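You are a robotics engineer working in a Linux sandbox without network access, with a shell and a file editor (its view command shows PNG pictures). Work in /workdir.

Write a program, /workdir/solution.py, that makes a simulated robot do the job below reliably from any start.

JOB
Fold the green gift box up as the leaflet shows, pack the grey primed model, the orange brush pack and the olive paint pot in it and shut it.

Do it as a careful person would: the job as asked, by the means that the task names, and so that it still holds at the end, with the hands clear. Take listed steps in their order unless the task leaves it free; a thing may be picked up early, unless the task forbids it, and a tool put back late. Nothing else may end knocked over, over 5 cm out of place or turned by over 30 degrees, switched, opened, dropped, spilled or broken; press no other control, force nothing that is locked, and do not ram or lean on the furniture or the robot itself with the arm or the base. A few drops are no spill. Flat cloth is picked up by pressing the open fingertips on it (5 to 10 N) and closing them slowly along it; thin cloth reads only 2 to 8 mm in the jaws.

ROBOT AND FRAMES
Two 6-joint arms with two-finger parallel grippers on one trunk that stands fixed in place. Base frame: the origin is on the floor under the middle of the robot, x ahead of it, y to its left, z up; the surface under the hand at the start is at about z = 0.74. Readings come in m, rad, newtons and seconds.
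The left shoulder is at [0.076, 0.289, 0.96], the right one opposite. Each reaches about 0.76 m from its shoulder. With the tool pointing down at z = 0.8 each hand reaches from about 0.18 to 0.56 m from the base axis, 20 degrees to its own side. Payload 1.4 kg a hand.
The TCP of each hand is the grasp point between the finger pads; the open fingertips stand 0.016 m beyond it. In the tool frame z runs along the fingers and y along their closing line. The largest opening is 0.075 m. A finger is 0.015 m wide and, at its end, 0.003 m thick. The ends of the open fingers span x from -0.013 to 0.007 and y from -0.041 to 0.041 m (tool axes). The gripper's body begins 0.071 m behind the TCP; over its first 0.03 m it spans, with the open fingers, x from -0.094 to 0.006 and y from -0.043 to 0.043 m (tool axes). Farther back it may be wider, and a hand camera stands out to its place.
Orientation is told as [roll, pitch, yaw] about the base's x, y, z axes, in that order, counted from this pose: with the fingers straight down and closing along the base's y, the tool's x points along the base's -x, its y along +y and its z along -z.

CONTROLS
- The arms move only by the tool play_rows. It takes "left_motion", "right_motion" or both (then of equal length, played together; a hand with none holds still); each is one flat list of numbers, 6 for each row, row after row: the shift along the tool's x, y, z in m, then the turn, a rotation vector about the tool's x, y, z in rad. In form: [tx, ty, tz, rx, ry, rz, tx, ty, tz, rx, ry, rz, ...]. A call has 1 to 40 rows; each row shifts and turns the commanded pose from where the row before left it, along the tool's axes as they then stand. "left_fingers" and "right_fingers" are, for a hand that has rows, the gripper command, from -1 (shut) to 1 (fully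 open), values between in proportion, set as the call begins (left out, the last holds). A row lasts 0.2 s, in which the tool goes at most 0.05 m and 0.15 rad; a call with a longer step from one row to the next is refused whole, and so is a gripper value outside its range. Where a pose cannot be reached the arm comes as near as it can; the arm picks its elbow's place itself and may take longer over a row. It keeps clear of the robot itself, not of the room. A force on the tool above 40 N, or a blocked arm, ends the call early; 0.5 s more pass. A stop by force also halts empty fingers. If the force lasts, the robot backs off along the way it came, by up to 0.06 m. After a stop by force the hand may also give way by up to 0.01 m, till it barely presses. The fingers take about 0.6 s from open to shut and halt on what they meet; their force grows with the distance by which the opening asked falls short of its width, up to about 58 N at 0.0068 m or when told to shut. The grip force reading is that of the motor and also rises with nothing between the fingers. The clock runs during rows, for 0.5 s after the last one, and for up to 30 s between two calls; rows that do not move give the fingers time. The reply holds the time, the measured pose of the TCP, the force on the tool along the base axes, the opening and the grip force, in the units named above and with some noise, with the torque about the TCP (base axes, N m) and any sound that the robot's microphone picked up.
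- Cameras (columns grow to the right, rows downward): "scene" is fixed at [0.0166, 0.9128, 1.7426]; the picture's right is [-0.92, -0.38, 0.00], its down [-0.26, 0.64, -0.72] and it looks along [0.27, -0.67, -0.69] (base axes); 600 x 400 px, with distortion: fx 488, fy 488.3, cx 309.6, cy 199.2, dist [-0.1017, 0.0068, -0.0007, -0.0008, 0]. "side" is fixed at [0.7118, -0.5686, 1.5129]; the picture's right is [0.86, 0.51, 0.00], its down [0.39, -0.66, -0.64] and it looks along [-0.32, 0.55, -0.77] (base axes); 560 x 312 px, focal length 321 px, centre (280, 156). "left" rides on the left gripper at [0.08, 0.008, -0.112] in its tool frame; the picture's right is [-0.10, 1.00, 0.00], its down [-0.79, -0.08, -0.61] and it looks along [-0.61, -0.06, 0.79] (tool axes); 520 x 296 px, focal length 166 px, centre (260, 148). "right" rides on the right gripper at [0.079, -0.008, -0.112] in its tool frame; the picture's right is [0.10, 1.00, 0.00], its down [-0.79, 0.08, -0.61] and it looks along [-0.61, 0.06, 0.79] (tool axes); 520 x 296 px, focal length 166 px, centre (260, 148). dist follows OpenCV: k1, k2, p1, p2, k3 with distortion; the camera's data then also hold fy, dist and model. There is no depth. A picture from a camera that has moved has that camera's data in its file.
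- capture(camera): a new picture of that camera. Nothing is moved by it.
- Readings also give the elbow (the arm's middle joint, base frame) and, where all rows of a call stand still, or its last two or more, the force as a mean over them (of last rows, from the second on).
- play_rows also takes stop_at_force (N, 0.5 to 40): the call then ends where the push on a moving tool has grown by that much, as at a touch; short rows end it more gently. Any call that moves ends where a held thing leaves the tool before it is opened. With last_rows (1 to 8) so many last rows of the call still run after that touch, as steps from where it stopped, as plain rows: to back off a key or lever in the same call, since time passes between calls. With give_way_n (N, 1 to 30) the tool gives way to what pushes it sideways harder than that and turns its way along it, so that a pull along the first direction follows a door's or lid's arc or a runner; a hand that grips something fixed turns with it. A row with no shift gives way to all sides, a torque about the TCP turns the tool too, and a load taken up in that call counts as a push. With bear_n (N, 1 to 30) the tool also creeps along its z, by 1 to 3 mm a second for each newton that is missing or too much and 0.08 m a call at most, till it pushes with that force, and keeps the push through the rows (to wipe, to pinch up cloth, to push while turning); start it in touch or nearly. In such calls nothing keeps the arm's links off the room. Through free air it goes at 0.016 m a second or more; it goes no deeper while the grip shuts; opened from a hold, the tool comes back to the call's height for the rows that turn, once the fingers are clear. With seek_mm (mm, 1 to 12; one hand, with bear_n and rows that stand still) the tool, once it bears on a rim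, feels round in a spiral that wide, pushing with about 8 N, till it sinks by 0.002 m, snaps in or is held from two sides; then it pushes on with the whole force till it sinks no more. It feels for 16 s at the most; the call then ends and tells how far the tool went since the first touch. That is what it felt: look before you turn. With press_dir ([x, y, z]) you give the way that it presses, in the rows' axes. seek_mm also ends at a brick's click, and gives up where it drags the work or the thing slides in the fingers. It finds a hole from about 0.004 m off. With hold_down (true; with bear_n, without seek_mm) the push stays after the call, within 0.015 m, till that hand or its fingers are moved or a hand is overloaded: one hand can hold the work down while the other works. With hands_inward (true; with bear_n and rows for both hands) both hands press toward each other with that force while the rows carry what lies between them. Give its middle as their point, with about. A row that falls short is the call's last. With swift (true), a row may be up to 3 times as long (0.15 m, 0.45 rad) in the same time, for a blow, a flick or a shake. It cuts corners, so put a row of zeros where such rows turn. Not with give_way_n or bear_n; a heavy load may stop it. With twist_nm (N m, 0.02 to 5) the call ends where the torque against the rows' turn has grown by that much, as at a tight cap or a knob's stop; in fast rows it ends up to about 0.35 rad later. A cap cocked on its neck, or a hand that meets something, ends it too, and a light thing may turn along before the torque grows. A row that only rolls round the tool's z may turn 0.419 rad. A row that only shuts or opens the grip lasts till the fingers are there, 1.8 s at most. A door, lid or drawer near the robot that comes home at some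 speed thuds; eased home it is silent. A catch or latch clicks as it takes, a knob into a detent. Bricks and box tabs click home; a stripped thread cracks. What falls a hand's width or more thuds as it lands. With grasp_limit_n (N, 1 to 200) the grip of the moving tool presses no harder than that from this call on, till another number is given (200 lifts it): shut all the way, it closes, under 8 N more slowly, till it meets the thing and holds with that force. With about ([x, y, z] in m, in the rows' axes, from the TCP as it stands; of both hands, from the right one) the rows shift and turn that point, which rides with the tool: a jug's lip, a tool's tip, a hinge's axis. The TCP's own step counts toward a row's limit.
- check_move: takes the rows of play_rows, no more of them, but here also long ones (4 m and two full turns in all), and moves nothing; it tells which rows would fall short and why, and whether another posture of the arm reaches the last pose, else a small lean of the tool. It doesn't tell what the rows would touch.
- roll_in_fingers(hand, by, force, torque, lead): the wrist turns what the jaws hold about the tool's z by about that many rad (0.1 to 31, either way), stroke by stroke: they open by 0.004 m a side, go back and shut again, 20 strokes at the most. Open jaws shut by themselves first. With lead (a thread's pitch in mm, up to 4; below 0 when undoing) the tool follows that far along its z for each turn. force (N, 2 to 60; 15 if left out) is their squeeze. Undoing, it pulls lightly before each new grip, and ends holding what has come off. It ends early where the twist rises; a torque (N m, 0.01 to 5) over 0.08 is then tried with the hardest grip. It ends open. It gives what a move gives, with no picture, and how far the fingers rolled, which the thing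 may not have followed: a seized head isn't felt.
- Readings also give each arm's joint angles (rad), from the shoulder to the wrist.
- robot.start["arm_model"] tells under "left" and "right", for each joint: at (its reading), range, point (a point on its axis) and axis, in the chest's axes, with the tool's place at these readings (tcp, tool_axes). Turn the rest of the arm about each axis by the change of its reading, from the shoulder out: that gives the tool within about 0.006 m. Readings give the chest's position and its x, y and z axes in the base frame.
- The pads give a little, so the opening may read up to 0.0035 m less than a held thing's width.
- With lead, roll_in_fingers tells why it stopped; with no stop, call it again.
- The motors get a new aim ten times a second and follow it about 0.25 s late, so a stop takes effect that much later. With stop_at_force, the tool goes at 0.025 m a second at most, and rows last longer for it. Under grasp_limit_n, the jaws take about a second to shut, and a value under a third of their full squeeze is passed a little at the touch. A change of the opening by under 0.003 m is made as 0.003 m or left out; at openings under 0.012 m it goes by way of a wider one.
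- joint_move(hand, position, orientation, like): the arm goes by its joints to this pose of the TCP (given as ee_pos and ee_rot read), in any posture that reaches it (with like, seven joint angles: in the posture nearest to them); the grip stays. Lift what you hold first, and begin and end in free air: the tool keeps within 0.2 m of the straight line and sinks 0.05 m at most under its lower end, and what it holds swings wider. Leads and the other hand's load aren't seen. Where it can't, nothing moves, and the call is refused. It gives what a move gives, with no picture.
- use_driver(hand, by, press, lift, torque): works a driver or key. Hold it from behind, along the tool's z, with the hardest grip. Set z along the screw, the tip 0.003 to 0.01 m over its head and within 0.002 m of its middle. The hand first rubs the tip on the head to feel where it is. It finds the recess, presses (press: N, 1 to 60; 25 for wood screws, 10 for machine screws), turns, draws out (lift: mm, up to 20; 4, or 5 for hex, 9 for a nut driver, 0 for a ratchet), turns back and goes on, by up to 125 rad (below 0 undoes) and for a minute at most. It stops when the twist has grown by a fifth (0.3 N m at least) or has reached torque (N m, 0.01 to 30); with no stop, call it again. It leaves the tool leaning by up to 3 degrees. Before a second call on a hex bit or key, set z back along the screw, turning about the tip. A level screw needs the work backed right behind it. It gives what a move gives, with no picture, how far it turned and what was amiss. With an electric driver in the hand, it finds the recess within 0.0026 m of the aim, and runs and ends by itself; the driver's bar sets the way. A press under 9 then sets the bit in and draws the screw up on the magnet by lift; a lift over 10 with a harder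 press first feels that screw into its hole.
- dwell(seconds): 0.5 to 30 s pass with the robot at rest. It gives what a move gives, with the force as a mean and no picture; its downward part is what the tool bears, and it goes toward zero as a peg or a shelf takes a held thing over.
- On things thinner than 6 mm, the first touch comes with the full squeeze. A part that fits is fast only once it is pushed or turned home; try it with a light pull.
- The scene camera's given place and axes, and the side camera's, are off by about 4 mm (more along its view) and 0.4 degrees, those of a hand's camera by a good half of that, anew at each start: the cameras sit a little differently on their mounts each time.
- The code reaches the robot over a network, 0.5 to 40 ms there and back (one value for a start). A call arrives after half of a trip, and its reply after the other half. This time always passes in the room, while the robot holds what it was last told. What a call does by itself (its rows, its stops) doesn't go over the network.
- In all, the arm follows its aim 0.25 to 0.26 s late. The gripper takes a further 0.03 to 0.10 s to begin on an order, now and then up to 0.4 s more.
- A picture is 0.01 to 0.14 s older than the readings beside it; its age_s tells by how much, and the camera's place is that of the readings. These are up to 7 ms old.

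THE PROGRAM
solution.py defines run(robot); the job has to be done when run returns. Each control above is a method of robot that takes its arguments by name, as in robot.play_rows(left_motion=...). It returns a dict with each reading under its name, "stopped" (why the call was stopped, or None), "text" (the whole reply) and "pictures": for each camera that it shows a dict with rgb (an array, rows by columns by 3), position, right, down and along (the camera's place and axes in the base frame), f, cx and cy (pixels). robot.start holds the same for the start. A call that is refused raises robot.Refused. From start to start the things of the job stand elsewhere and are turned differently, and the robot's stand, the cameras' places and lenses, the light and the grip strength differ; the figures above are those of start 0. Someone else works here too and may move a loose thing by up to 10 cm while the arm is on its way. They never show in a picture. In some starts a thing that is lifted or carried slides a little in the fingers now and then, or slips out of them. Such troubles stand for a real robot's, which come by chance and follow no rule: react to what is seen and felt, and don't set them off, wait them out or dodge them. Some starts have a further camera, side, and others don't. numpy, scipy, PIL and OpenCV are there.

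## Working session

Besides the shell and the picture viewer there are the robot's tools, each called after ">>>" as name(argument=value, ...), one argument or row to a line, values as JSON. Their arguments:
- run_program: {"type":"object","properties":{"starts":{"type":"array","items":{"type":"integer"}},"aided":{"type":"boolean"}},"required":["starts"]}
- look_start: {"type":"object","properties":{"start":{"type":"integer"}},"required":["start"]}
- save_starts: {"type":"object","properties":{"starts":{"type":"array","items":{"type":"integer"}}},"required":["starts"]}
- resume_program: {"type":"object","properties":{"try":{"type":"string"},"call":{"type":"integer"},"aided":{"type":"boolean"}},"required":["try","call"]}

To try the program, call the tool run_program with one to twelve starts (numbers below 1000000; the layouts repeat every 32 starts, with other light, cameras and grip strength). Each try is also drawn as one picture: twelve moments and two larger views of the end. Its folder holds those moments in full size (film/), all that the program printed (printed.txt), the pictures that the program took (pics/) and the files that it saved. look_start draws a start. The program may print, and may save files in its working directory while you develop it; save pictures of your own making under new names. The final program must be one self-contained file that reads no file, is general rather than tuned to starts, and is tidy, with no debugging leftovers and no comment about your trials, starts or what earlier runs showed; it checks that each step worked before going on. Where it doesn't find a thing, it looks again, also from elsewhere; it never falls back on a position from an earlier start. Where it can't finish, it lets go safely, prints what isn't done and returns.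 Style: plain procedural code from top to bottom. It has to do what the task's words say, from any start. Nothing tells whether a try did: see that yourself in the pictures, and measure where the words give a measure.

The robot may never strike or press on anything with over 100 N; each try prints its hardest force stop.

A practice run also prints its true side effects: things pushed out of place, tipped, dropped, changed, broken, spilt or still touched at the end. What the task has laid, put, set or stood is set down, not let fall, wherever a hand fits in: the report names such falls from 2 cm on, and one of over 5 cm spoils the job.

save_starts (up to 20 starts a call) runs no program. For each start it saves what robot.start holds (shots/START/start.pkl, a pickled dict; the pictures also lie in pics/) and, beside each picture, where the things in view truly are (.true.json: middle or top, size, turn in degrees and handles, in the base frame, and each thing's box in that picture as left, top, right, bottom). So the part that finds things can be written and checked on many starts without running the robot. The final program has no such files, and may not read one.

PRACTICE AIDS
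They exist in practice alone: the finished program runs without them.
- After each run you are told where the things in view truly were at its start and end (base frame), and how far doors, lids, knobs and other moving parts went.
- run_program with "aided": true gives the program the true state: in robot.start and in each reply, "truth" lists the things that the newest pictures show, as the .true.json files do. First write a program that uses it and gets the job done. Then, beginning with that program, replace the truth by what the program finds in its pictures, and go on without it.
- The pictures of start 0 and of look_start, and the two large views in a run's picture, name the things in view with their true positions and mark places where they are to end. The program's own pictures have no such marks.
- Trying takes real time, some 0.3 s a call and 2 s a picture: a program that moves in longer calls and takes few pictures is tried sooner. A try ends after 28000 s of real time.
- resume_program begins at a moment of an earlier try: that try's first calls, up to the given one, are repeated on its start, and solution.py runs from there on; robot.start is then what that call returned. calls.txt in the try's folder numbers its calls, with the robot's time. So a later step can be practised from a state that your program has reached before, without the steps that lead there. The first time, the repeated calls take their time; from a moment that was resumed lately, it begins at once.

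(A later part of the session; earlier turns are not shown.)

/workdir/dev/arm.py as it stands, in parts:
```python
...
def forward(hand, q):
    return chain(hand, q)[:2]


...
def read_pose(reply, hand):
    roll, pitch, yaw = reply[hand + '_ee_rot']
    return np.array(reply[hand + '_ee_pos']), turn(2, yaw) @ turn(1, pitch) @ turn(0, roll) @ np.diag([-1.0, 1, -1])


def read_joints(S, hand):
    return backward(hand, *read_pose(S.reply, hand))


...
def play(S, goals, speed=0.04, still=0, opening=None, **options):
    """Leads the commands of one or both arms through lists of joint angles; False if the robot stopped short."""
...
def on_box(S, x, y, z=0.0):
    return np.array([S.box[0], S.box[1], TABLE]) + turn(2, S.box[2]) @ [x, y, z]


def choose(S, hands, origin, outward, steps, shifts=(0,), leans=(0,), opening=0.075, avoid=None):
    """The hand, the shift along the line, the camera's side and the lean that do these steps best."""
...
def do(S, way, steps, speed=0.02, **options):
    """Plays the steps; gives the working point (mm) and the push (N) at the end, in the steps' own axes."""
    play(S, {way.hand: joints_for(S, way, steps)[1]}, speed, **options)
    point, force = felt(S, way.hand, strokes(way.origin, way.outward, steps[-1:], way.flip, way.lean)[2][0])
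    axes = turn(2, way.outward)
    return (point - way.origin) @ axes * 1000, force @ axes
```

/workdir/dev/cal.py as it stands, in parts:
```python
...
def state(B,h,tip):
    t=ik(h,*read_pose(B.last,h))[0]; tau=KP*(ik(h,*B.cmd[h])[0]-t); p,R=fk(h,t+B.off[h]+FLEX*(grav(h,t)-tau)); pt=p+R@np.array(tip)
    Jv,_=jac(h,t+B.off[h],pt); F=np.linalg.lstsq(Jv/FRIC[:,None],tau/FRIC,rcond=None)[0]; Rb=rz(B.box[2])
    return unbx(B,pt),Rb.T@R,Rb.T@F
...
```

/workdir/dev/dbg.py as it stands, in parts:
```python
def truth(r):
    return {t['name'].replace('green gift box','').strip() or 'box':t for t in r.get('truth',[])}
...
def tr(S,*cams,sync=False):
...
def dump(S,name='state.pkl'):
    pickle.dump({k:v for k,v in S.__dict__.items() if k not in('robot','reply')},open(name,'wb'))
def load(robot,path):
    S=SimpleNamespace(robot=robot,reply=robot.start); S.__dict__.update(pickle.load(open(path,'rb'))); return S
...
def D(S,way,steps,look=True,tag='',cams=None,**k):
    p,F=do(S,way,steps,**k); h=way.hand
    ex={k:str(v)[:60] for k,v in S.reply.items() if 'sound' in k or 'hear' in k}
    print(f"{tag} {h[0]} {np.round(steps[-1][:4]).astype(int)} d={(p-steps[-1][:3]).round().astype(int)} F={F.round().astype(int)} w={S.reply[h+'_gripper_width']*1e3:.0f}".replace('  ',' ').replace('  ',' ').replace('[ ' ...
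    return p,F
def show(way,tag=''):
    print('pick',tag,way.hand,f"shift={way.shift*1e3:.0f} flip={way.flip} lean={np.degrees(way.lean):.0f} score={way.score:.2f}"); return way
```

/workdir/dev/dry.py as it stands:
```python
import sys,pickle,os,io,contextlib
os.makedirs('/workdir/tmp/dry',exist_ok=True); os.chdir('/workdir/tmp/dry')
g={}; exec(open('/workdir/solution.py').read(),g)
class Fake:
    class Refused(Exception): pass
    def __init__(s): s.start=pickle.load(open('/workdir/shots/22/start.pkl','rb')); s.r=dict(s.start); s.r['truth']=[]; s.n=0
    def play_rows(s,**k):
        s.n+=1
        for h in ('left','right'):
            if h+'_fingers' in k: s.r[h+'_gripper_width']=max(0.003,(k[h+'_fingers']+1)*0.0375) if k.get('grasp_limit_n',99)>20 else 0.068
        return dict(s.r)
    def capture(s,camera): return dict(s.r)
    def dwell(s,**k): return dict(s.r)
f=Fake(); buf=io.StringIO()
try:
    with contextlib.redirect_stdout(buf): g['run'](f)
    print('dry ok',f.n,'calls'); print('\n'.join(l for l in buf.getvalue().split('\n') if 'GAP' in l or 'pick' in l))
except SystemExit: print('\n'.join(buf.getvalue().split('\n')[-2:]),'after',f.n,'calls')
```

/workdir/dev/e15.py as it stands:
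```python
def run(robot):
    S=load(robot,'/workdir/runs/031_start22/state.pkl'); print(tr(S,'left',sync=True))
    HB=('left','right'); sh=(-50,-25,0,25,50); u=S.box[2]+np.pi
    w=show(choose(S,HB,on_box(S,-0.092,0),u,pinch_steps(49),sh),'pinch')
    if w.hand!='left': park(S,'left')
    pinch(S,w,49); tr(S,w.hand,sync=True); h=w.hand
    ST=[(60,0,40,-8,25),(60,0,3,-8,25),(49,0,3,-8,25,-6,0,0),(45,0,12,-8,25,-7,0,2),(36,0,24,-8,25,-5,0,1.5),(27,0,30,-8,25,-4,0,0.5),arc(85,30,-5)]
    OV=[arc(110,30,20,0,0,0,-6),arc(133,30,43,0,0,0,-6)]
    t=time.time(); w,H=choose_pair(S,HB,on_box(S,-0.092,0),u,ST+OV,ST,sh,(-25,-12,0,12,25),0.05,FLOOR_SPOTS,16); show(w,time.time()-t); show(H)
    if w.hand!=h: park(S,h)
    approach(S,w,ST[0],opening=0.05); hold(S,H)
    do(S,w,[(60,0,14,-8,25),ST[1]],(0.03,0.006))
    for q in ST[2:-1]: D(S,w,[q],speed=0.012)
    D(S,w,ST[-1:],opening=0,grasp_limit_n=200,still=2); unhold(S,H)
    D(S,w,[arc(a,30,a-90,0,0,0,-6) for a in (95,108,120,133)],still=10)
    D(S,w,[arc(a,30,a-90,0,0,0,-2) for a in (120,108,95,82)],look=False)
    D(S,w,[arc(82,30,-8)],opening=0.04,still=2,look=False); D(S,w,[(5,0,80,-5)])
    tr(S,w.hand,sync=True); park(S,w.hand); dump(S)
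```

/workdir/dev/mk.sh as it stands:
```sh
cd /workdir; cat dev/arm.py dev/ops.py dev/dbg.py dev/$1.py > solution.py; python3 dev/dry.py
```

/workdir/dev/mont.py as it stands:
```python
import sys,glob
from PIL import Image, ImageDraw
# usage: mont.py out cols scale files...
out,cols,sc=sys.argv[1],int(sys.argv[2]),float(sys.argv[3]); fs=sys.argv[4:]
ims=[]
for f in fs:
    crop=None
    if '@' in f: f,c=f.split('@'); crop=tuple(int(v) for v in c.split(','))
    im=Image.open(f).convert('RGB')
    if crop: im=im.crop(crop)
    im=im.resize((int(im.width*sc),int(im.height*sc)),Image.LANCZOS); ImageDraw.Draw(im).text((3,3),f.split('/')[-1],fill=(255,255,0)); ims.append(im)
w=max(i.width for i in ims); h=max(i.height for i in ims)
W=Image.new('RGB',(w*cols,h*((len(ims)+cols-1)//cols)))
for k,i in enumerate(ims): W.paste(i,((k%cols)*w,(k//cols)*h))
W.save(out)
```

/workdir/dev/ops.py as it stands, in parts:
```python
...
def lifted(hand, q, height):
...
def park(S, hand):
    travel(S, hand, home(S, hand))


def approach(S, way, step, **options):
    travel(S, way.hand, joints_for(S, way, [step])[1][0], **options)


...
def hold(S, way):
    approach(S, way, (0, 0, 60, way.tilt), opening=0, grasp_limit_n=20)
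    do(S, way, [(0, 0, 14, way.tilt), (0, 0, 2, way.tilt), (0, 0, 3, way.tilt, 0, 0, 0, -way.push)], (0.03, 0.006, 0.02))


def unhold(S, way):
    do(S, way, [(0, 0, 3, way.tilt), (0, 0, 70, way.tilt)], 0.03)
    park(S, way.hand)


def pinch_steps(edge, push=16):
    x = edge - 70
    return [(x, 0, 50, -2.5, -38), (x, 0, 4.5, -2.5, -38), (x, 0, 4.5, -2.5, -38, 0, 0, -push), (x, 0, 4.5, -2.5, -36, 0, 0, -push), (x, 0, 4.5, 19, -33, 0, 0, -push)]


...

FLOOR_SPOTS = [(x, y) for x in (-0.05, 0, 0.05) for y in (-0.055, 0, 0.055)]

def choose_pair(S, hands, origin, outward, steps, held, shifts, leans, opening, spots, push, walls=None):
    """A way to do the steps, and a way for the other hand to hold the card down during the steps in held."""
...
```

>>> resume_program(
  try="031_start22",
  call=109,
  aided=true,
)

```text
start 22: the program ran to its end; ended at 223 s after 89 calls; force stops 0; side effects: none; picture: runs/035_start22/film.png
truly, at the start (base frame, m): green gift box middle [0.38, 0.076, 0.741], turned 2.0 degrees; grey primed model middle [0.477, -0.145, 0.757], turned -62.0 degrees; green gift box inside top [0.38, 0.078, 0.743], turned 2.0 degrees; orange brush pack middle [0.321, -0.212, 0.75], turned 0.0 degrees; olive paint pot middle [0.309, -0.15, 0.756], turned -64.0 degrees; green gift box left side middle [0.264, 0.073, 0.741], turned to 0.0 degrees (shut 90.0, open 0.0); green gift box left back ear middle [0.261, 0.173, 0.741], turned to 0.0 degrees (shut 90.0, open 0.0); green gift box back wall middle [0.377, 0.177, 0.741], turned to -0.0 degrees (shut 90.0, open 0.0); green gift box inner wall middle [0.384, -0.081, 0.741], turned to -0.0 degrees (shut 90.0, open 0.0); green gift box wall top middle [0.383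, -0.053, 0.741], turned to -0.0 degrees (shut 90.0, open 0.0); green gift box left front ear middle [0.267, -0.03, 0.741], turned to -0.0 degrees (shut 90.0, open 0.0); green gift box front wall middle [0.383, -0.025, 0.741], turned to -0.0 degrees (shut 90.0, open 0.0); green gift box left lid wing middle [0.268, 0.273, 0.741], turned to 0.0 degrees (shut 90.0, open 0.0); green gift box lid middle [0.374, 0.273, 0.741], turned to 0.0 degrees (shut 90.0, open 0.0); green gift box right side middle [0.496, 0.079, 0.741], turned to 0.0 degrees (shut 90.0, open 0.0); green gift box right back ear middle [0.493, 0.18, 0.741], turned to 0.0 degrees (shut 90.0, open 0.0)
truly, at the end (base frame, m): green gift box middle [0.376, 0.087, 0.741], turned 2.0 degrees; grey primed model middle [0.477, -0.145, 0.757], turned -62.0 degrees; green gift box inside top [0.376, 0.089, 0.743], turned 2.0 degrees; orange brush pack middle [0.321, -0.212, 0.75], turned 0.0 degrees; olive paint pot middle [0.309, -0.15, 0.756], turned -64.0 degrees; green gift box left side middle [0.26, 0.083, 0.742], turned to 0.1 degrees (shut 90.0, open 0.0); green gift box left front ear middle [0.264, -0.019, 0.742], turned to 0.0 degrees (shut 90.0, open 0.0); green gift box front wall middle [0.379, -0.014, 0.742], turned to 0.0 degrees (shut 90.0, open 0.0); green gift box left back ear middle [0.256, 0.184, 0.742], turned to 0.2 degrees (shut 90.0, open 0.0); green gift box wall top middle [0.38, -0.042, 0.742], turned to -0.0 degrees (shut 90.0, open 0.0); green gift box inner wall middle [0.381, -0.069, 0.742], turned to 0.0 degrees (shut 90.0, open 0.0); green gift box back wall middle [0.372, 0.188, 0.741], turned to 0.0 degrees (shut 90.0, open 0.0); green gift box right side middle [0.474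, 0.091, 0.765], turned to 73.5 degrees (shut 90.0, open 0.0); green gift box right front ear middle [0.478, -0.012, 0.765], turned to -1.1 degrees (shut 90.0, open 0.0); green gift box left lid wing middle [0.263, 0.284, 0.742], turned to 0.1 degrees (shut 90.0, open 0.0); green gift box right back ear middle [0.471, 0.192, 0.765], turned to -1.2 degrees (shut 90.0, open 0.0)
truly, parts that move: green gift box left side turns from 90 (shut) to 0 (open) degrees: 0 at the start, 0 to 10.3 on the way, 0.1 at the end; green gift box left back ear turns from 90 (shut) to 0 (open) degrees: 0 at the start, 0 to 0.2 on the way, 0.2 at the end; green gift box back wall turns from 90 (shut) to 0 (open) degrees: -0 at the start, -0 to -0 on the way, 0 at the end; green gift box inner wall turns from 90 (shut) to 0 (open) degrees: -0 at the start, -0 to -0 on the way, 0 at the end; green gift box wall top turns from 90 (shut) to 0 (open) degrees: -0 at the start, -0 to -0 on the way, -0 at the end; green gift box left front ear turns from 90 (shut) to 0 (open) degrees: -0 at the start, -0 to -0 on the way, 0 at the end; green gift box front wall turns from 90 (shut) to 0 (open) degrees: -0 at the start, -0 to 0.1 on the way, 0 at the end; green gift box left lid wing turns from 90 (shut) to 0 (open) degrees: 0 at the start, 0 to 0.1 on the way, 0.1 at the end
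0 8 16 -2.5 0 [-21.   3.   5.] w=62.6 g=9 w=62.6 g=9 [-15.   2.   5.] -> w=62.1 [-16.   2.   5.] LS 10.2
0 8 16 -2.5 3 [-19.   1.   5.] w=61.3 g=2 w=58.9 g=8 [-15.  -0.   5.] -> w=58.6 [-14.  -0.   5.] LS 9.2
0 8 16 -2.5 -3 [-20.   0.   5.] w=62.4 g=8 w=62.4 g=8 [-13.  -0.   5.] -> w=62.1 [-14.  -0.   4.] LS 9.1
0 10 20 -2.5 0 [-20.   1.   5.] w=63.2 g=13 w=63.2 g=13 [-16.  -0.   5.] -> w=62.9 [-17.  -0.   5.] LS 9.6
0 6 16 -2.5 0 [-20.  -1.   5.] w=62.4 g=8 w=62.4 g=8 [-15.  -1.   5.] -> w=62.1 [-16.  -1.   5.] LS 9.3
0 8 16 -4.5 0 [-20.   1.   5.] w=62.4 g=9 w=62.4 g=8 [-15.   0.   5.] -> w=62.1 [-16.  -0.   5.] LS 10.2
0 8 16 -1 0 [-19.  -1.   5.] w=62.4 g=8 w=62.4 g=8 [-16.  -1.   5.] -> w=62.1 [-17.  -2.   5.] LS 7.8
-6 8 16 -2.5 0 [-20.   1.   5.] w=62.4 g=8 w=62.4 g=9 [-16.   0.   5.] -> w=62.1 [-17.   0.   5.] LS 8.9
6 8 16 -2.5 0 [-22.   0.   6.] w=62.6 g=10 w=62.6 g=9 [-17.   0.   5.] -> w=62.1 [-18.   0.   5.] LS 9.7
-15 8 16 -2.5 0 [-19.   0.   6.] w=62.6 g=10 w=62.6 g=9 [-15.  -1.   6.] -> w=62.4 [-17.  -1.   6.] LS 8.4
0 12 16 -2.5 0 [-21.   2.   5.] w=62.6 g=10 w=62.6 g=10 [-17.   2.   5.] -> w=62.4 [-18.   2.   5.] LS 10.3
```

```bash
cd /workdir; python3 - <<'EOF'
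s=open('dev/ops.py').read()
a=s.index('def pinch_steps'); b=s.index('FLOOR_SPOTS')
s=s[:a]+'''def pinch_steps(edge):
    x = edge - 69
    return [(x, 0, 50, -3, -38), (x, 0, 4.5, -3, -38, 0, 0, -16), (x + 5, 0, 4.5, 19, -31, 0, 0, -16)]


def pinch(S, way, edge):
    x = edge - 69
    approach(S, way, (x, 0, 40, -3, -38), opening=0.075)
    do(S, way, [(x, 0, 14, -3, -38), (x, 0, 3.5, -3, -38), (x, 0, 4.5, -3, -38, 0, 0, -16)], (0.03, 0.006, 0.015))
    do(S, way, [(x + 4, 0, 4.5, -3, -32, 0, 0, -16)], opening=0.061, grasp_limit_n=200, still=1)
    do(S, way, [(x + 5, 0, 4.5, -3, -32, 0, 0, -16)], opening=0, grasp_limit_n=8, still=2)
    D(S, way, [(x + 5, 0, 4.5, a, -31, 0, 0, -16) for a in (2, 8, 14, 19)], still=5, tag='tilt')
    raised = S.reply[way.hand + '_gripper_width'] > 0.05
    D(S, way, [(x, 0, 4.5, 19, -38, 0, 0, -10), (x, 0, 4.5, 19, -38), (x, 0, 40, 0, -38)], opening=0.075)
    return raised


'''+s[b:]
open('dev/ops.py','w').write(s)
s=open('dev/e15.py').read()
s=s.replace("pinch(S,w,49);","assert pinch(S,w,49);").replace("pinch_steps(49),sh)","pinch_steps(49),sh,(-15,0,15))")
s+='''    for sx,sy in ((-1,-1),):
        s=-sx*sy; u=S.box[2]+(sx<0)*np.pi; f=-27.5; z=24
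        E=[(32,-32*s,70,0,f),(32,-32*s,z,0,f),(-5,-32*s,z,0,f,-1.5,0,0),(-25,-22*s,z,0,f,-1.5,1.5*s,0),(-33,-5*s,z,0,f,0,2*s,0),(-33,20*s,z,0,f,0,2*s,0),(-17,20*s,z,0,-11)]
        w,H=choose_pair(S,HB,on_box(S,0.092*sx,0.0732*sy),u,E,E,(0,),(-20,-10,0,10,20),0.055,FLOOR_SPOTS,10); show(w,'ear'); show(H)
        hold(S,H); approach(S,w,E[0],opening=0.055); cams=(w.hand,H.hand)
        for q in E[1:-1]: D(S,w,[q],speed=0.012,cams=cams)
        D(S,w,E[-1:],opening=0.022,grasp_limit_n=200,still=10,cams=cams)
        D(S,w,[(-33,20*s,z,0,f),(-33,-25*s,z,0,f),(-33,-25*s,80,0,f)],opening=0.055,cams=cams)
        park(S,w.hand); unhold(S,H); tr(S,'side',sync=True); dump(S,'s2.pkl')
'''
open('dev/e15.py','w').write(s)
EOF
sh dev/mk.sh e15
```

```text
dry ok 35 calls
pick pinch left shift=0 flip=-1 lean=-15 score=1.00
pick 0.4178466796875 left shift=0 flip=-1 lean=25 score=0.96
pick  right shift=0 flip=1 lean=0 score=1.00
pick ear left shift=0 flip=-1 lean=20 score=0.65
pick  right shift=0 flip=1 lean=-20 score=0.71
```

>>> resume_program(
  try="031_start22",
  call=109,
  aided=true,
)

```text
start 22: the program crashed; ended at 157 s after 9 calls; force stops 0; side effects: none; picture: runs/036_start22/film.png
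truly, at the start (base frame, m): green gift box middle [0.38, 0.076, 0.741], turned 2.0 degrees; grey primed model middle [0.477, -0.145, 0.757], turned -62.0 degrees; green gift box inside top [0.38, 0.078, 0.743], turned 2.0 degrees; orange brush pack middle [0.321, -0.212, 0.75], turned 0.0 degrees; olive paint pot middle [0.309, -0.15, 0.756], turned -64.0 degrees; green gift box left side middle [0.264, 0.073, 0.741], turned to 0.0 degrees (shut 90.0, open 0.0); green gift box left back ear middle [0.261, 0.173, 0.741], turned to 0.0 degrees (shut 90.0, open 0.0); green gift box back wall middle [0.377, 0.177, 0.741], turned to -0.0 degrees (shut 90.0, open 0.0); green gift box inner wall middle [0.384, -0.081, 0.741], turned to -0.0 degrees (shut 90.0, open 0.0); green gift box wall top middle [0.383, -0.053, 0.741], turned to -0.0 degrees (shut 90.0, open 0.0); green gift box left front ear middle [0.267, -0.03, 0.741], turned to -0.0 degrees (shut 90.0, open 0.0); green gift box front wall middle [0.383, -0.025, 0.741], turned to -0.0 degrees (shut 90.0, open 0.0); green gift box left lid wing middle [0.268, 0.273, 0.741], turned to 0.0 degrees (shut 90.0, open 0.0); green gift box lid middle [0.374, 0.273, 0.741], turned to 0.0 degrees (shut 90.0, open 0.0); green gift box right side middle [0.496, 0.079, 0.741], turned to 0.0 degrees (shut 90.0, open 0.0); green gift box right back ear middle [0.493, 0.18, 0.741], turned to 0.0 degrees (shut 90.0, open 0.0)
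truly, at the end (base frame, m): green gift box middle [0.381, 0.089, 0.742], turned 3.0 degrees; grey primed model middle [0.477, -0.145, 0.757], turned -62.0 degrees; green gift box inside top [0.38, 0.091, 0.743], turned 3.0 degrees; orange brush pack middle [0.321, -0.212, 0.75], turned 0.0 degrees; olive paint pot middle [0.309, -0.15, 0.756], turned -64.0 degrees; green gift box left side middle [0.265, 0.083, 0.742], turned to 0.1 degrees (shut 90.0, open 0.0); green gift box left front ear middle [0.27, -0.019, 0.742], turned to 0.0 degrees (shut 90.0, open 0.0); green gift box left back ear middle [0.26, 0.184, 0.742], turned to 0.2 degrees (shut 90.0, open 0.0); green gift box front wall middle [0.386, -0.012, 0.742], turned to 0.0 degrees (shut 90.0, open 0.0); green gift box back wall middle [0.376, 0.19, 0.742], turned to -0.0 degrees (shut 90.0, open 0.0); green gift box wall top middle [0.387, -0.04, 0.742], turned to 0.0 degrees (shut 90.0, open 0.0); green gift box inner wall middle [0.388, -0.068, 0.742], turned to 0.0 degrees (shut 90.0, open 0.0); green gift box right side middle [0.479, 0.094, 0.765], turned to 73.9 degrees (shut 90.0, open 0.0); green gift box left lid wing middle [0.265, 0.284, 0.742], turned to 0.1 degrees (shut 90.0, open 0.0); green gift box right front ear middle [0.484, -0.009, 0.765], turned to -1.2 degrees (shut 90.0, open 0.0); green gift box right back ear middle [0.474, 0.194, 0.765], turned to -1.2 degrees (shut 90.0, open 0.0)
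truly, parts that move: green gift box left side turns from 90 (shut) to 0 (open) degrees: 0 at the start, 0 to 0.5 on the way, 0.1 at the end; green gift box left back ear turns from 90 (shut) to 0 (open) degrees: 0 at the start, 0 to 0.2 on the way, 0.2 at the end; green gift box back wall turns from 90 (shut) to 0 (open) degrees: -0 at the start, -0 to -0 on the way, -0 at the end; green gift box inner wall turns from 90 (shut) to 0 (open) degrees: -0 at the start, -0 to -0 on the way, 0 at the end; green gift box wall top turns from 90 (shut) to 0 (open) degrees: -0 at the start, -0 to -0 on the way, 0 at the end; green gift box left front ear turns from 90 (shut) to 0 (open) degrees: -0 at the start, -0 to -0 on the way, 0 at the end; green gift box front wall turns from 90 (shut) to 0 (open) degrees: -0 at the start, -0 to -0 on the way, 0 at the end; green gift box left lid wing turns from 90 (shut) to 0 (open) degrees: 0 at the start, 0 to 0.1 on the way, 0.1 at the end

pick pinch left shift=0 flip=-1 lean=-15 score=1.00
tilt l [-15 0 4 19] d=[-6 7 -4] F=[0 0 -15] w=30   box=[-4 -1  0 -1]
 l [-20 0 40 0] d=[0 0 -1] F=[0 0 1] w=75  
Traceback (most recent call last):
  File "solution.py", line 384, in run
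    assert pinch(S,w,49); tr(S,w.hand,sync=True); h=w.hand
           ~~~~~^^^^^^^^
AssertionError
```

```bash
cd /workdir; ls runs/036_start22/pics; python3 dev/mont.py tmp/a.png 2 1.5 $(ls runs/036_start22/pics/*left.png | tail -3) runs/036_start22/film/08*.png
```

```text
138_left.json
138_left.png
146_left.json
146_left.png
148_left.json
148_left.png
```

View /workdir/tmp/a.png

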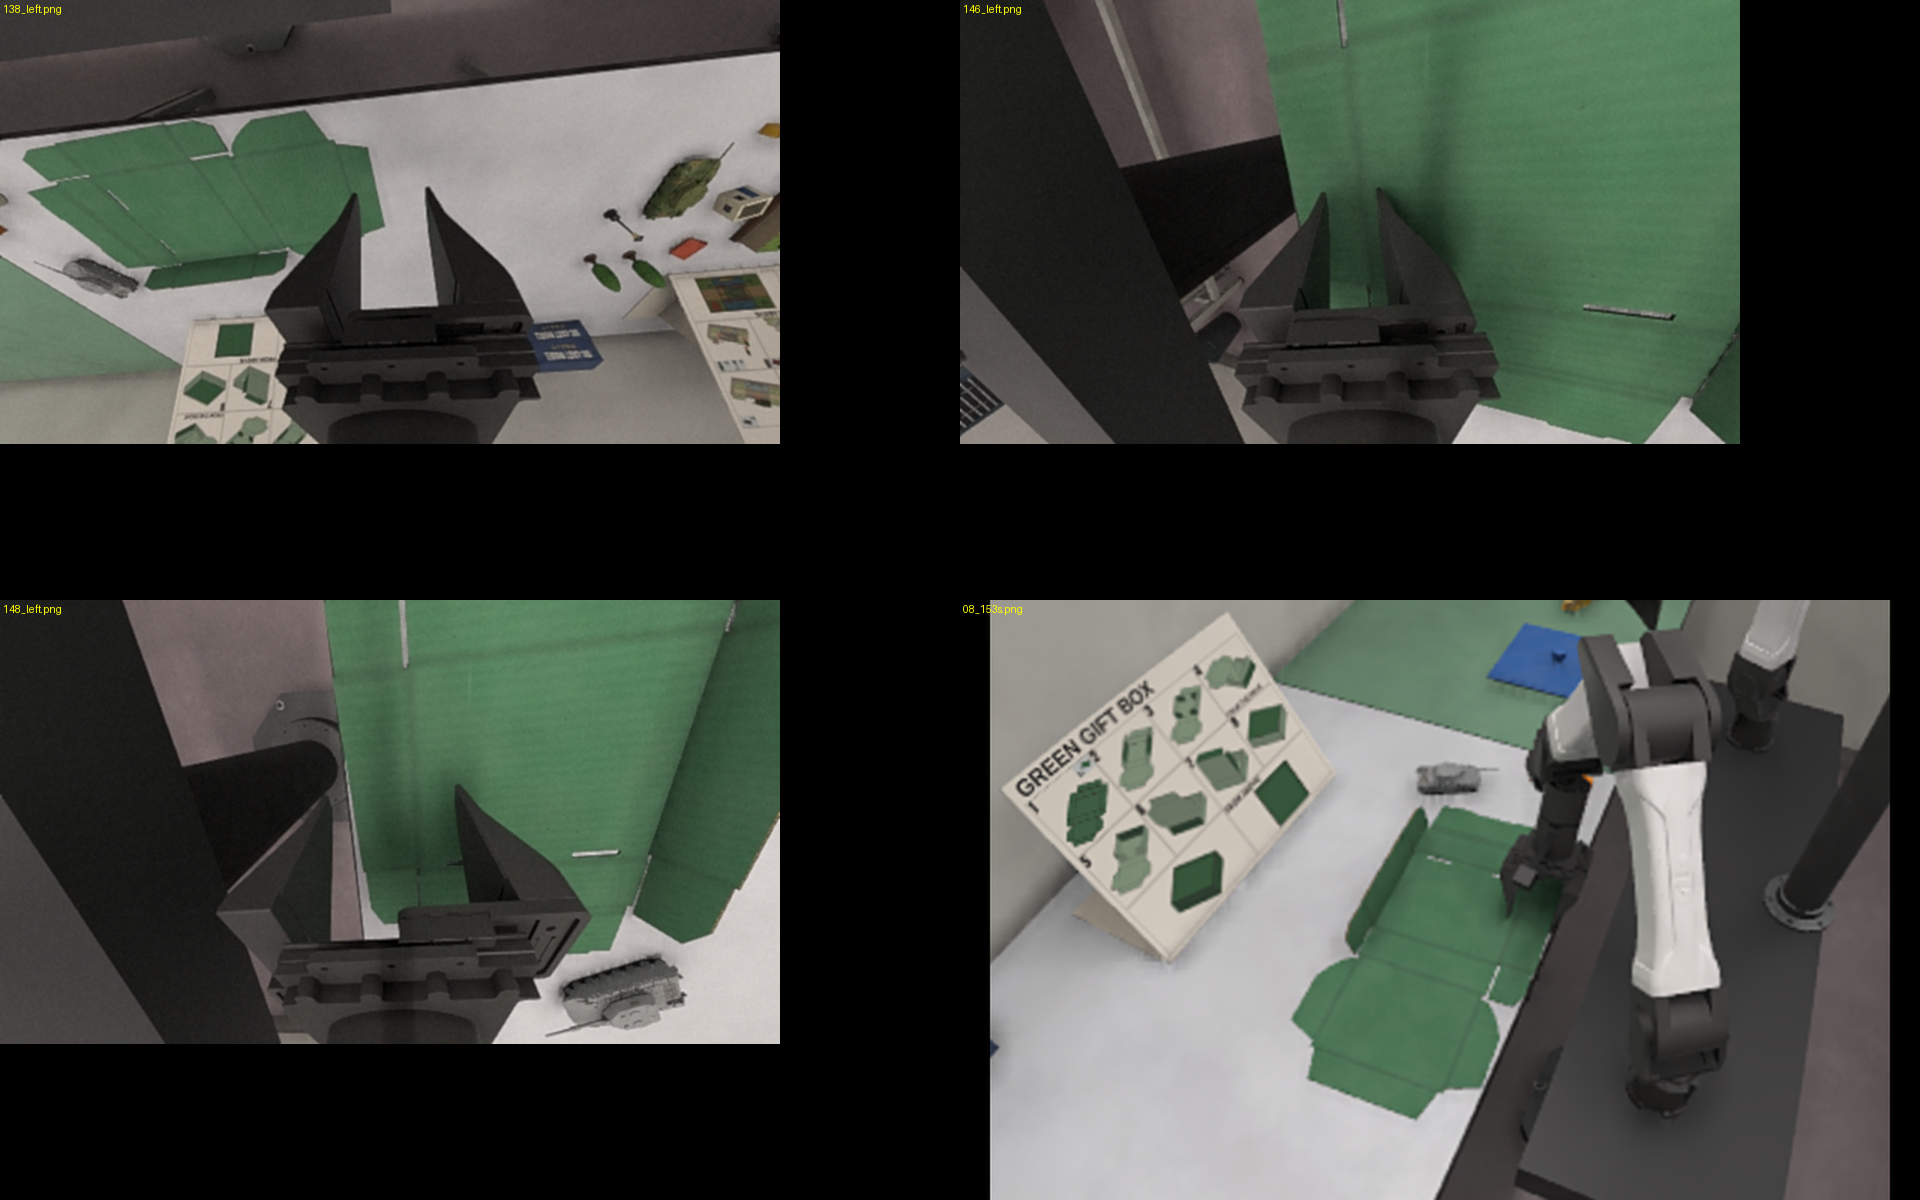

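```bash
cd /workdir; cat >> dev/ops.py <<'EOF'


def drag_steps(d):
    f = 4.4 * np.array(d) / np.hypot(*d)
    return [(0, 0, 50, 0), (0, 0, 14, 0), (0, 0, 2, 0), (0, 0, 3, 0, 0, 0, 0, -12), (0, 0, 3, 0, 0, *f, -12), (*d, 3, 0, 0, *f, -12), (*d, 3, 0), (*d, 60, 0)]
EOF
python3 - <<'EOF'
s=open('/workdir/dev/e15.py').read()
s=s.replace("    w=show(choose(S,HB,on_box(S,-0.092,0),u,pinch","""    DR=drag_steps((28,0)); w=choose(S,('left',),on_box(S,-0.02,0.02),S.box[2],DR); approach(S,w,DR[0],opening=0.06); D(S,w,DR[1:],speed=(0.03,0.006,0.015,0.015,0.004,0.02,0.03)); tr(S,'left',sync=True)
    w=show(choose(S,HB,on_box(S,-0.092,0),u,pinch""")
open('/workdir/dev/e15.py','w').write(s)
EOF
sh dev/mk.sh e15
```

```text
dry ok 37 calls
pick pinch left shift=0 flip=-1 lean=-15 score=1.00
pick 0.3636629581451416 left shift=0 flip=-1 lean=25 score=0.96
pick  right shift=0 flip=1 lean=0 score=1.00
pick ear left shift=0 flip=-1 lean=20 score=0.65
pick  right shift=0 flip=1 lean=-20 score=0.71
```

>>> resume_program(
  try="031_start22",
  call=109,
  aided=true,
)

```text
start 22: the program crashed; ended at 146 s after 3 calls; force stops 1, the hardest at 40 N; side effects: gift is still touched; picture: runs/037_start22/film.png
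truly, at the start (base frame, m): green gift box middle [0.38, 0.076, 0.741], turned 2.0 degrees; grey primed model middle [0.477, -0.145, 0.757], turned -62.0 degrees; green gift box inside top [0.38, 0.078, 0.743], turned 2.0 degrees; orange brush pack middle [0.321, -0.212, 0.75], turned 0.0 degrees; olive paint pot middle [0.309, -0.15, 0.756], turned -64.0 degrees; green gift box left side middle [0.264, 0.073, 0.741], turned to 0.0 degrees (shut 90.0, open 0.0); green gift box left back ear middle [0.261, 0.173, 0.741], turned to 0.0 degrees (shut 90.0, open 0.0); green gift box back wall middle [0.377, 0.177, 0.741], turned to -0.0 degrees (shut 90.0, open 0.0); green gift box inner wall middle [0.384, -0.081, 0.741], turned to -0.0 degrees (shut 90.0, open 0.0); green gift box wall top middle [0.383, -0.053, 0.741], turned to -0.0 degrees (shut 90.0, open 0.0); green gift box left front ear middle [0.267, -0.03, 0.741], turned to -0.0 degrees (shut 90.0, open 0.0); green gift box front wall middle [0.383, -0.025, 0.741], turned to -0.0 degrees (shut 90.0, open 0.0); green gift box left lid wing middle [0.268, 0.273, 0.741], turned to 0.0 degrees (shut 90.0, open 0.0); green gift box lid middle [0.374, 0.273, 0.741], turned to 0.0 degrees (shut 90.0, open 0.0); green gift box right side middle [0.496, 0.079, 0.741], turned to 0.0 degrees (shut 90.0, open 0.0); green gift box right back ear middle [0.493, 0.18, 0.741], turned to 0.0 degrees (shut 90.0, open 0.0)
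truly, at the end (base frame, m): green gift box middle [0.384, 0.089, 0.742], turned 3.0 degrees; grey primed model middle [0.477, -0.145, 0.757], turned -62.0 degrees; green gift box inside top [0.384, 0.09, 0.743], turned 3.0 degrees; orange brush pack middle [0.321, -0.212, 0.75], turned 0.0 degrees; olive paint pot middle [0.309, -0.15, 0.756], turned -64.0 degrees; green gift box back wall middle [0.378, 0.19, 0.742], turned to 0.0 degrees (shut 90.0, open 0.0); green gift box left side middle [0.268, 0.082, 0.742], turned to 0.5 degrees (shut 90.0, open 0.0); green gift box right side middle [0.482, 0.094, 0.765], turned to 74.0 degrees (shut 90.0, open 0.0); green gift box left back ear middle [0.262, 0.183, 0.742], turned to 0.2 degrees (shut 90.0, open 0.0); green gift box front wall middle [0.39, -0.013, 0.742], turned to 0.0 degrees (shut 90.0, open 0.0); green gift box right back ear middle [0.477, 0.195, 0.765], turned to -1.2 degrees (shut 90.0, open 0.0); green gift box wall top middle [0.391, -0.04, 0.742], turned to 0.0 degrees (shut 90.0, open 0.0); green gift box left front ear middle [0.274, -0.02, 0.742], turned to 0.0 degrees (shut 90.0, open 0.0); green gift box right front ear middle [0.488, -0.008, 0.765], turned to -1.2 degrees (shut 90.0, open 0.0); green gift box lid middle [0.373, 0.286, 0.742], turned to -0.0 degrees (shut 90.0, open 0.0); green gift box inner wall middle [0.393, -0.068, 0.742], turned to 0.0 degrees (shut 90.0, open 0.0)
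truly, parts that move: green gift box left side turns from 90 (shut) to 0 (open) degrees: 0 at the start, 0 to 0.5 on the way, 0.5 at the end; green gift box left back ear turns from 90 (shut) to 0 (open) degrees: 0 at the start, 0 to 0.2 on the way, 0.2 at the end; green gift box back wall turns from 90 (shut) to 0 (open) degrees: -0 at the start, -0 to -0 on the way, 0 at the end; green gift box inner wall turns from 90 (shut) to 0 (open) degrees: -0 at the start, -0 to -0 on the way, 0 at the end; green gift box wall top turns from 90 (shut) to 0 (open) degrees: -0 at the start, -0 to -0 on the way, 0 at the end; green gift box left front ear turns from 90 (shut) to 0 (open) degrees: -0 at the start, -0 to -0 on the way, 0 at the end; green gift box front wall turns from 90 (shut) to 0 (open) degrees: -0 at the start, -0 to -0 on the way, 0 at the end; green gift box left lid wing turns from 90 (shut) to 0 (open) degrees: 0 at the start, 0 to 0.1 on the way, 0.1 at the end

STOP stopped in row 7 (left hand): the force on the tool passed its limit at 40 N (the readings are from after the stop); the commanded pose is now the measured one {}
Traceback (most recent call last):
  File "solution.py", line 387, in run
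    DR=drag_steps((28,0)); w=choose(S,('left',),on_box(S,-0.02,0.02),S.box[2],DR); approach(S,w,DR[0],opening=0.06); D(S,w,DR[1:],speed=(0.03,0.006,0.015,0.015,0.004,0.02,0.03)); tr(S,'left',sync=True)
                                                                                                                     ~^^^^^^^^^^^^^^^^^^^^^^^^^^^^^^^^^^^^^^^^^^^^^^^^^^^^^^^^^^^
  File "solution.py", line 378, in D
    p,F=do(S,way,steps,**k); h=way.hand
        ~~^^^^^^^^^^^^^^^^^
  File "solution.py", line 258, in do
    play(S, {way.hand: joints_for(S, way, steps)[1]}, speed, **options)
    ~~~~^^^^^^^^^^^^^^^^^^^^^^^^^^^^^^^^^^^^^^^^^^^^^^^^^^^^^^^^^^^^^^^
  File "solution.py", line 195, in play
    raise GiveUp('the arm stopped short')
<run_path>.GiveUp: the arm stopped short
```

```bash
cd /workdir; tail -2 runs/037_start22/calls.txt; cat >> dev/ops.py <<'EOF'


def touch(S, way, step):
    """Sets the fingertips down gently at a step, and then builds up its push."""
    out, along, up, tilt, finger = step[:5]
    above = (out, along, up + 8, tilt, finger)
    return do(S, way, [above, above, (out, along, up, tilt, finger, 0, 0, -4), step], (0.03, 0.03, 0.004, 0.02))


def resync(S, hand):
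    p, R = forward(hand, S.command[hand])
    yaw, pitch, roll = Rotation.from_matrix(R @ np.diag([-1.0, 1, -1])).as_euler('ZYX')
    S.reply = S.robot.joint_move(hand=hand, position=p.tolist(), orientation=[roll, pitch, yaw], like=S.reply[hand + '_joint angles'])
EOF
python3 - <<'EOF'
s=open('/workdir/dev/ops.py').read()
s=s.replace("do(S, way, [(x, 0, 14, -3, -38), (x, 0, 3.5, -3, -38), (x, 0, 4.5, -3, -38, 0, 0, -16)], (0.03, 0.006, 0.015))","touch(S, way, (x, 0, 4.5, -3, -38, 0, 0, -16))")
s=s.replace("do(S, way, [(0, 0, 14, way.tilt), (0, 0, 2, way.tilt), (0, 0, 3, way.tilt, 0, 0, 0, -way.push)], (0.03, 0.006, 0.02))","touch(S, way, (0, 0, 3, way.tilt, 0, 0, 0, -way.push))")
s=s.replace("(0, 0, 14, 0), (0, 0, 2, 0), (0, 0, 3, 0, 0, 0, 0, -12)","(0, 0, 3, 0, 0, 0, 0, -12)")
open('/workdir/dev/ops.py','w').write(s)
s=open('/workdir/dev/e15.py').read()
s=s.replace("D(S,w,DR[1:],speed=(0.03,0.006,0.015,0.015,0.004,0.02,0.03))","touch(S,w,DR[1]); D(S,w,DR[2:],speed=(0.015,0.004,0.02,0.03))")
s=s.replace("do(S,w,[(60,0,14,-8,25),ST[1]],(0.03,0.006))","touch(S,w,ST[1])")
s=s.replace("print(tr(S,'left',sync=True))\n","""S.command['left']=read_joints(S,'left'); print([k for k in S.reply if 'joint' in k])
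    lag=lambda:print('lag',((forward('left',S.command['left'])[0]-read_pose(S.reply,'left')[0])*1e3).round(1),np.degrees(S.command['left']-read_joints(S,'left')).round(1))
    play(S,{'left':[lifted('left',S.command['left'],0.08)]},still=2); lag(); resync(S,'left'); lag(); print(S.reply['time']); play(S,{'left':[lifted('left',S.command['left'],0.1)]},still=2); lag()
    print(tr(S,'left',sync=True))
""",1)
open('/workdir/dev/e15.py','w').write(s)
s=open('/workdir/dev/dry.py').read()
s=s.replace("    def dwell","    def joint_move(s,**k): return dict(s.r)\n    def dwell")
open('/workdir/dev/dry.py','w').write(s)
EOF
sh dev/mk.sh e15
```

```text
111 144.0 s play_rows
112 145.8 s play_rows
dry ok 40 calls
pick pinch left shift=0 flip=-1 lean=-15 score=1.00
pick 0.4287533760070801 left shift=0 flip=-1 lean=25 score=0.96
pick  right shift=0 flip=1 lean=0 score=1.00
pick ear left shift=0 flip=-1 lean=20 score=0.65
pick  right shift=0 flip=1 lean=-20 score=0.71
```

>>> resume_program(
  try="037_start22",
  call=112,
  aided=true,
)

```text
start 22: the program crashed; ended at 171 s after 17 calls; force stops 1, the hardest at 40 N; side effects: none; picture: runs/038_start22/film.png
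truly, at the start (base frame, m): green gift box middle [0.38, 0.076, 0.741], turned 2.0 degrees; grey primed model middle [0.477, -0.145, 0.757], turned -62.0 degrees; green gift box inside top [0.38, 0.078, 0.743], turned 2.0 degrees; orange brush pack middle [0.321, -0.212, 0.75], turned 0.0 degrees; olive paint pot middle [0.309, -0.15, 0.756], turned -64.0 degrees; green gift box left side middle [0.264, 0.073, 0.741], turned to 0.0 degrees (shut 90.0, open 0.0); green gift box left back ear middle [0.261, 0.173, 0.741], turned to 0.0 degrees (shut 90.0, open 0.0); green gift box back wall middle [0.377, 0.177, 0.741], turned to -0.0 degrees (shut 90.0, open 0.0); green gift box inner wall middle [0.384, -0.081, 0.741], turned to -0.0 degrees (shut 90.0, open 0.0); green gift box wall top middle [0.383, -0.053, 0.741], turned to -0.0 degrees (shut 90.0, open 0.0); green gift box left front ear middle [0.267, -0.03, 0.741], turned to -0.0 degrees (shut 90.0, open 0.0); green gift box front wall middle [0.383, -0.025, 0.741], turned to -0.0 degrees (shut 90.0, open 0.0); green gift box left lid wing middle [0.268, 0.273, 0.741], turned to 0.0 degrees (shut 90.0, open 0.0); green gift box lid middle [0.374, 0.273, 0.741], turned to 0.0 degrees (shut 90.0, open 0.0); green gift box right side middle [0.496, 0.079, 0.741], turned to 0.0 degrees (shut 90.0, open 0.0); green gift box right back ear middle [0.493, 0.18, 0.741], turned to 0.0 degrees (shut 90.0, open 0.0)
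truly, at the end (base frame, m): green gift box middle [0.402, 0.087, 0.742], turned 4.0 degrees; grey primed model middle [0.477, -0.145, 0.757], turned -62.0 degrees; green gift box inside top [0.402, 0.088, 0.743], turned 4.0 degrees; orange brush pack middle [0.321, -0.212, 0.75], turned 0.0 degrees; olive paint pot middle [0.309, -0.15, 0.756], turned -64.0 degrees; green gift box left side middle [0.286, 0.079, 0.742], turned to 0.0 degrees (shut 90.0, open 0.0); green gift box left back ear middle [0.279, 0.18, 0.742], turned to 0.2 degrees (shut 90.0, open 0.0); green gift box left front ear middle [0.293, -0.023, 0.742], turned to 0.0 degrees (shut 90.0, open 0.0); green gift box back wall middle [0.395, 0.188, 0.741], turned to -0.0 degrees (shut 90.0, open 0.0); green gift box front wall middle [0.408, -0.014, 0.742], turned to 0.0 degrees (shut 90.0, open 0.0); green gift box wall top middle [0.41, -0.042, 0.742], turned to 0.0 degrees (shut 90.0, open 0.0); green gift box inner wall middle [0.412, -0.069, 0.742], turned to 0.0 degrees (shut 90.0, open 0.0); green gift box left lid wing middle [0.283, 0.28, 0.742], turned to 0.1 degrees (shut 90.0, open 0.0); green gift box right side middle [0.5, 0.093, 0.765], turned to 73.8 degrees (shut 90.0, open 0.0); green gift box lid middle [0.389, 0.284, 0.741], turned to 0.0 degrees (shut 90.0, open 0.0); green gift box right back ear middle [0.494, 0.194, 0.765], turned to -1.2 degrees (shut 90.0, open 0.0)
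truly, parts that move: green gift box left side turns from 90 (shut) to 0 (open) degrees: 0 at the start, 0 to 0.5 on the way, 0 at the end; green gift box left back ear turns from 90 (shut) to 0 (open) degrees: 0 at the start, 0 to 0.2 on the way, 0.2 at the end; green gift box back wall turns from 90 (shut) to 0 (open) degrees: -0 at the start, -0 to -0 on the way, -0 at the end; green gift box inner wall turns from 90 (shut) to 0 (open) degrees: -0 at the start, -0 to -0 on the way, 0 at the end; green gift box wall top turns from 90 (shut) to 0 (open) degrees: -0 at the start, -0 to -0 on the way, 0 at the end; green gift box left front ear turns from 90 (shut) to 0 (open) degrees: -0 at the start, -0 to -0 on the way, 0 at the end; green gift box front wall turns from 90 (shut) to 0 (open) degrees: -0 at the start, -0 to -0 on the way, 0 at the end; green gift box left lid wing turns from 90 (shut) to 0 (open) degrees: 0 at the start, 0 to 0.1 on the way, 0.1 at the end
['left_joint angles', 'right_joint angles', "left joints allow a turn about the tool's z of"]
lag [-1.1  0.   3.8] [-0.1 -0.6  0.1  0.5 -0.1 -0.1]
lag [-0.8  0.2  1.9] [-0.  -0.4  0.1  0.2 -0.  -0. ]
147.8
lag [ 0.1 -1.   2.4] [-0.1 -0.2 -0.3  0.3 -0.  -0.1]

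 l [28 0 60 0] d=[-1 0 -5] F=[0 0 2] w=60   box=[22 -2  1  0]
pick pinch left shift=0 flip=-1 lean=0 score=1.00
tilt l [-15 0 4 19] d=[-3 1 -5] F=[0 0 -14] w=28   box=[-6 -1  0 -1]
 l [-20 0 40 0] d=[-2 2 -1] F=[0 0 1] w=75   box=[-4  0  0  0]
Traceback (most recent call last):
  File "solution.py", line 406, in run
    assert pinch(S,w,49); tr(S,w.hand,sync=True); h=w.hand
           ~~~~~^^^^^^^^
AssertionError
```

```bash
cd /workdir; tail -1 runs/038_start22/calls.txt; cat > dev/e16.py <<'EOF'
def run(robot):
    S=load(robot,'/workdir/runs/031_start22/state.pkl'); S.command['left']=read_joints(S,'left'); resync(S,'left'); tr(S,'left',sync=True)
    u=S.box[2]+np.pi; x=-20
    for H,N in ((8,16),(8,22),(12,24)):
        w=SimpleNamespace(hand='left',origin=on_box(S,-0.092,0),outward=u,flip=-1,lean=0)
        touch(S,w,(x,0,4.5,-3,-38,0,0,-N))
        p1,F=do(S,w,[(x+4,0,4.5,-3,-32,0,0,-N)],opening=0.061,grasp_limit_n=200,still=1); w1=S.reply['left_gripper_width']; g=S.reply['left_grasp_force']
        p1,F=do(S,w,[(x+5,0,4.5,-3,-32,0,0,-N)],opening=0,grasp_limit_n=H,still=2); w3=S.reply['left_gripper_width']; g3=S.reply['left_grasp_force']
        print(H,N,f'w={w1*1e3:.1f} g={g:.0f} w={w3*1e3:.1f} g={g3:.0f}',p1.round())
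        for a in (2,6,10,13,16,19):
            p2,F=do(S,w,[(x+5,0,4.5,a,-31,0,0,-N)]); w2=S.reply['left_gripper_width']
            d=truth(robot.capture(camera='left')); ls=d.get('left side',{}).get('now')
            print(' ',a,f"w={w2*1e3:.1f} g={S.reply['left_grasp_force']:.0f}",p2.round(),F.round(),'LS',ls)
            if w2<0.045: break
        D(S,w,[(x,0,4.5,a,-38,0,0,-8),(x,0,4.5,a,-38),(x,0,20,0,-38)],opening=0.075); tr(S,'left',sync=True)
        if w2>0.05: break
    dump(S)
EOF
sh dev/mk.sh e16
```

```text
129 171.0 s capture
dry ok 10 calls
```

>>> resume_program(
  try="038_start22",
  call=129,
  aided=true,
)

```text
start 22: the program ran to its end; ended at 217 s after 50 calls; force stops 1, the hardest at 40 N; side effects: none; picture: runs/039_start22/film.png
truly, at the start (base frame, m): green gift box middle [0.38, 0.076, 0.741], turned 2.0 degrees; grey primed model middle [0.477, -0.145, 0.757], turned -62.0 degrees; green gift box inside top [0.38, 0.078, 0.743], turned 2.0 degrees; orange brush pack middle [0.321, -0.212, 0.75], turned 0.0 degrees; olive paint pot middle [0.309, -0.15, 0.756], turned -64.0 degrees; green gift box left side middle [0.264, 0.073, 0.741], turned to 0.0 degrees (shut 90.0, open 0.0); green gift box left back ear middle [0.261, 0.173, 0.741], turned to 0.0 degrees (shut 90.0, open 0.0); green gift box back wall middle [0.377, 0.177, 0.741], turned to -0.0 degrees (shut 90.0, open 0.0); green gift box inner wall middle [0.384, -0.081, 0.741], turned to -0.0 degrees (shut 90.0, open 0.0); green gift box wall top middle [0.383, -0.053, 0.741], turned to -0.0 degrees (shut 90.0, open 0.0); green gift box left front ear middle [0.267, -0.03, 0.741], turned to -0.0 degrees (shut 90.0, open 0.0); green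 gift box front wall middle [0.383, -0.025, 0.741], turned to -0.0 degrees (shut 90.0, open 0.0); green gift box left lid wing middle [0.268, 0.273, 0.741], turned to 0.0 degrees (shut 90.0, open 0.0); green gift box lid middle [0.374, 0.273, 0.741], turned to 0.0 degrees (shut 90.0, open 0.0); green gift box right side middle [0.496, 0.079, 0.741], turned to 0.0 degrees (shut 90.0, open 0.0); green gift box right back ear middle [0.493, 0.18, 0.741], turned to 0.0 degrees (shut 90.0, open 0.0)
truly, at the end (base frame, m): green gift box middle [0.393, 0.085, 0.742], turned 3.0 degrees; grey primed model middle [0.477, -0.145, 0.757], turned -62.0 degrees; green gift box inside top [0.393, 0.087, 0.743], turned 3.0 degrees; orange brush pack middle [0.321, -0.212, 0.75], turned 0.0 degrees; olive paint pot middle [0.309, -0.15, 0.756], turned -64.0 degrees; green gift box left side middle [0.277, 0.078, 0.744], turned to 6.3 degrees (shut 90.0, open 0.0); green gift box left back ear middle [0.272, 0.179, 0.744], turned to 0.2 degrees (shut 90.0, open 0.0); green gift box left front ear middle [0.284, -0.024, 0.744], turned to 0.0 degrees (shut 90.0, open 0.0); green gift box back wall middle [0.387, 0.186, 0.742], turned to 0.0 degrees (shut 90.0, open 0.0); green gift box front wall middle [0.399, -0.016, 0.742], turned to 0.0 degrees (shut 90.0, open 0.0); green gift box wall top middle [0.401, -0.044, 0.742], turned to -0.0 degrees (shut 90.0, open 0.0); green gift box inner wall middle [0.402, -0.071, 0.742], turned to 0.0 degrees (shut 90.0, open 0.0); green gift box left lid wing middle [0.276, 0.279, 0.742], turned to 0.1 degrees (shut 90.0, open 0.0); green gift box right side middle [0.491, 0.091, 0.765], turned to 73.6 degrees (shut 90.0, open 0.0); green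 gift box lid middle [0.382, 0.282, 0.742], turned to -0.0 degrees (shut 90.0, open 0.0); green gift box right back ear middle [0.486, 0.191, 0.765], turned to -1.2 degrees (shut 90.0, open 0.0)
truly, parts that move: green gift box left side turns from 90 (shut) to 0 (open) degrees: 0 at the start, 0 to 25.7 on the way, 6.3 at the end; green gift box left back ear turns from 90 (shut) to 0 (open) degrees: 0 at the start, 0 to 0.2 on the way, 0.2 at the end; green gift box back wall turns from 90 (shut) to 0 (open) degrees: -0 at the start, -0 to -0 on the way, 0 at the end; green gift box inner wall turns from 90 (shut) to 0 (open) degrees: -0 at the start, -0 to -0 on the way, 0 at the end; green gift box wall top turns from 90 (shut) to 0 (open) degrees: -0 at the start, -0 to -0 on the way, -0 at the end; green gift box left front ear turns from 90 (shut) to 0 (open) degrees: -0 at the start, -0 to -0 on the way, 0 at the end; green gift box front wall turns from 90 (shut) to 0 (open) degrees: -0 at the start, -0 to -0 on the way, 0 at the end; green gift box left lid wing turns from 90 (shut) to 0 (open) degrees: 0 at the start, 0 to 0.1 on the way, 0.1 at the end
8 16 w=61.8 g=4 w=59.1 g=8 [-12.  -0.   4.]
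  2 w=59.1 g=7 [-11.  -1.   4.] [ -0.  -0. -16.] LS 5.9
  6 w=58.6 g=6 [-11.  -1.   4.] [  0.  -0. -16.] LS 10.4
  10 w=44.8 g=0 [-16.   0.   3.] [  0.   0. -15.] LS 0.0
 l [-20 0 20 0] d=[0 1 0] F=[0 0 0] w=75   box=[-4 -1  0  0]
8 22 w=61.0 g=1 w=59.1 g=12 [-12.  -2.   5.]
  2 w=58.9 g=11 [-12.  -3.   5.] [  0.  -0. -23.] LS 4.9
  6 w=58.6 g=9 [-12.  -3.   4.] [  0.  -0. -22.] LS 9.5
  10 w=58.3 g=8 [-11.  -3.   4.] [  0.  -0. -22.] LS 14.4
  13 w=58.1 g=6 [-11.  -3.   4.] [  0.   0. -22.] LS 18.6
  16 w=53.2 g=0 [-13.  -3.   4.] [  0.   0. -21.] LS 3.6
  19 w=39.2 g=0 [-17.  -1.   2.] [  0.   0. -21.] LS 3.6
 l [-20 0 20 0] d=[-1 1 -1] F=[0 0 1] w=75   LS=4 box=[-3 -1 -1  0]
12 24 w=61.3 g=2 w=59.4 g=12 [-13.  -2.   5.]
  2 w=59.1 g=11 [-13.  -1.   5.] [ -0.  -0. -25.] LS 12.8
  6 w=58.9 g=9 [-13.  -1.   5.] [  0.  -0. -25.] LS 17.5
  10 w=55.9 g=8 [-11.  -1.   4.] [ -0.  -0. -24.] LS 15.7
  13 w=55.6 g=8 [-11.  -1.   4.] [  0.  -0. -24.] LS 19.2
  16 w=53.2 g=9 [-9. -1.  4.] [ -0.  -0. -24.] LS 22.6
  19 w=52.9 g=8 [-9. -1.  4.] [ -0.  -0. -24.] LS 25.7
 l [-20 0 20 0] d=[-2 1 -1] F=[0 0 1] w=75   LS=6 box=[-2  0  0  0]
```

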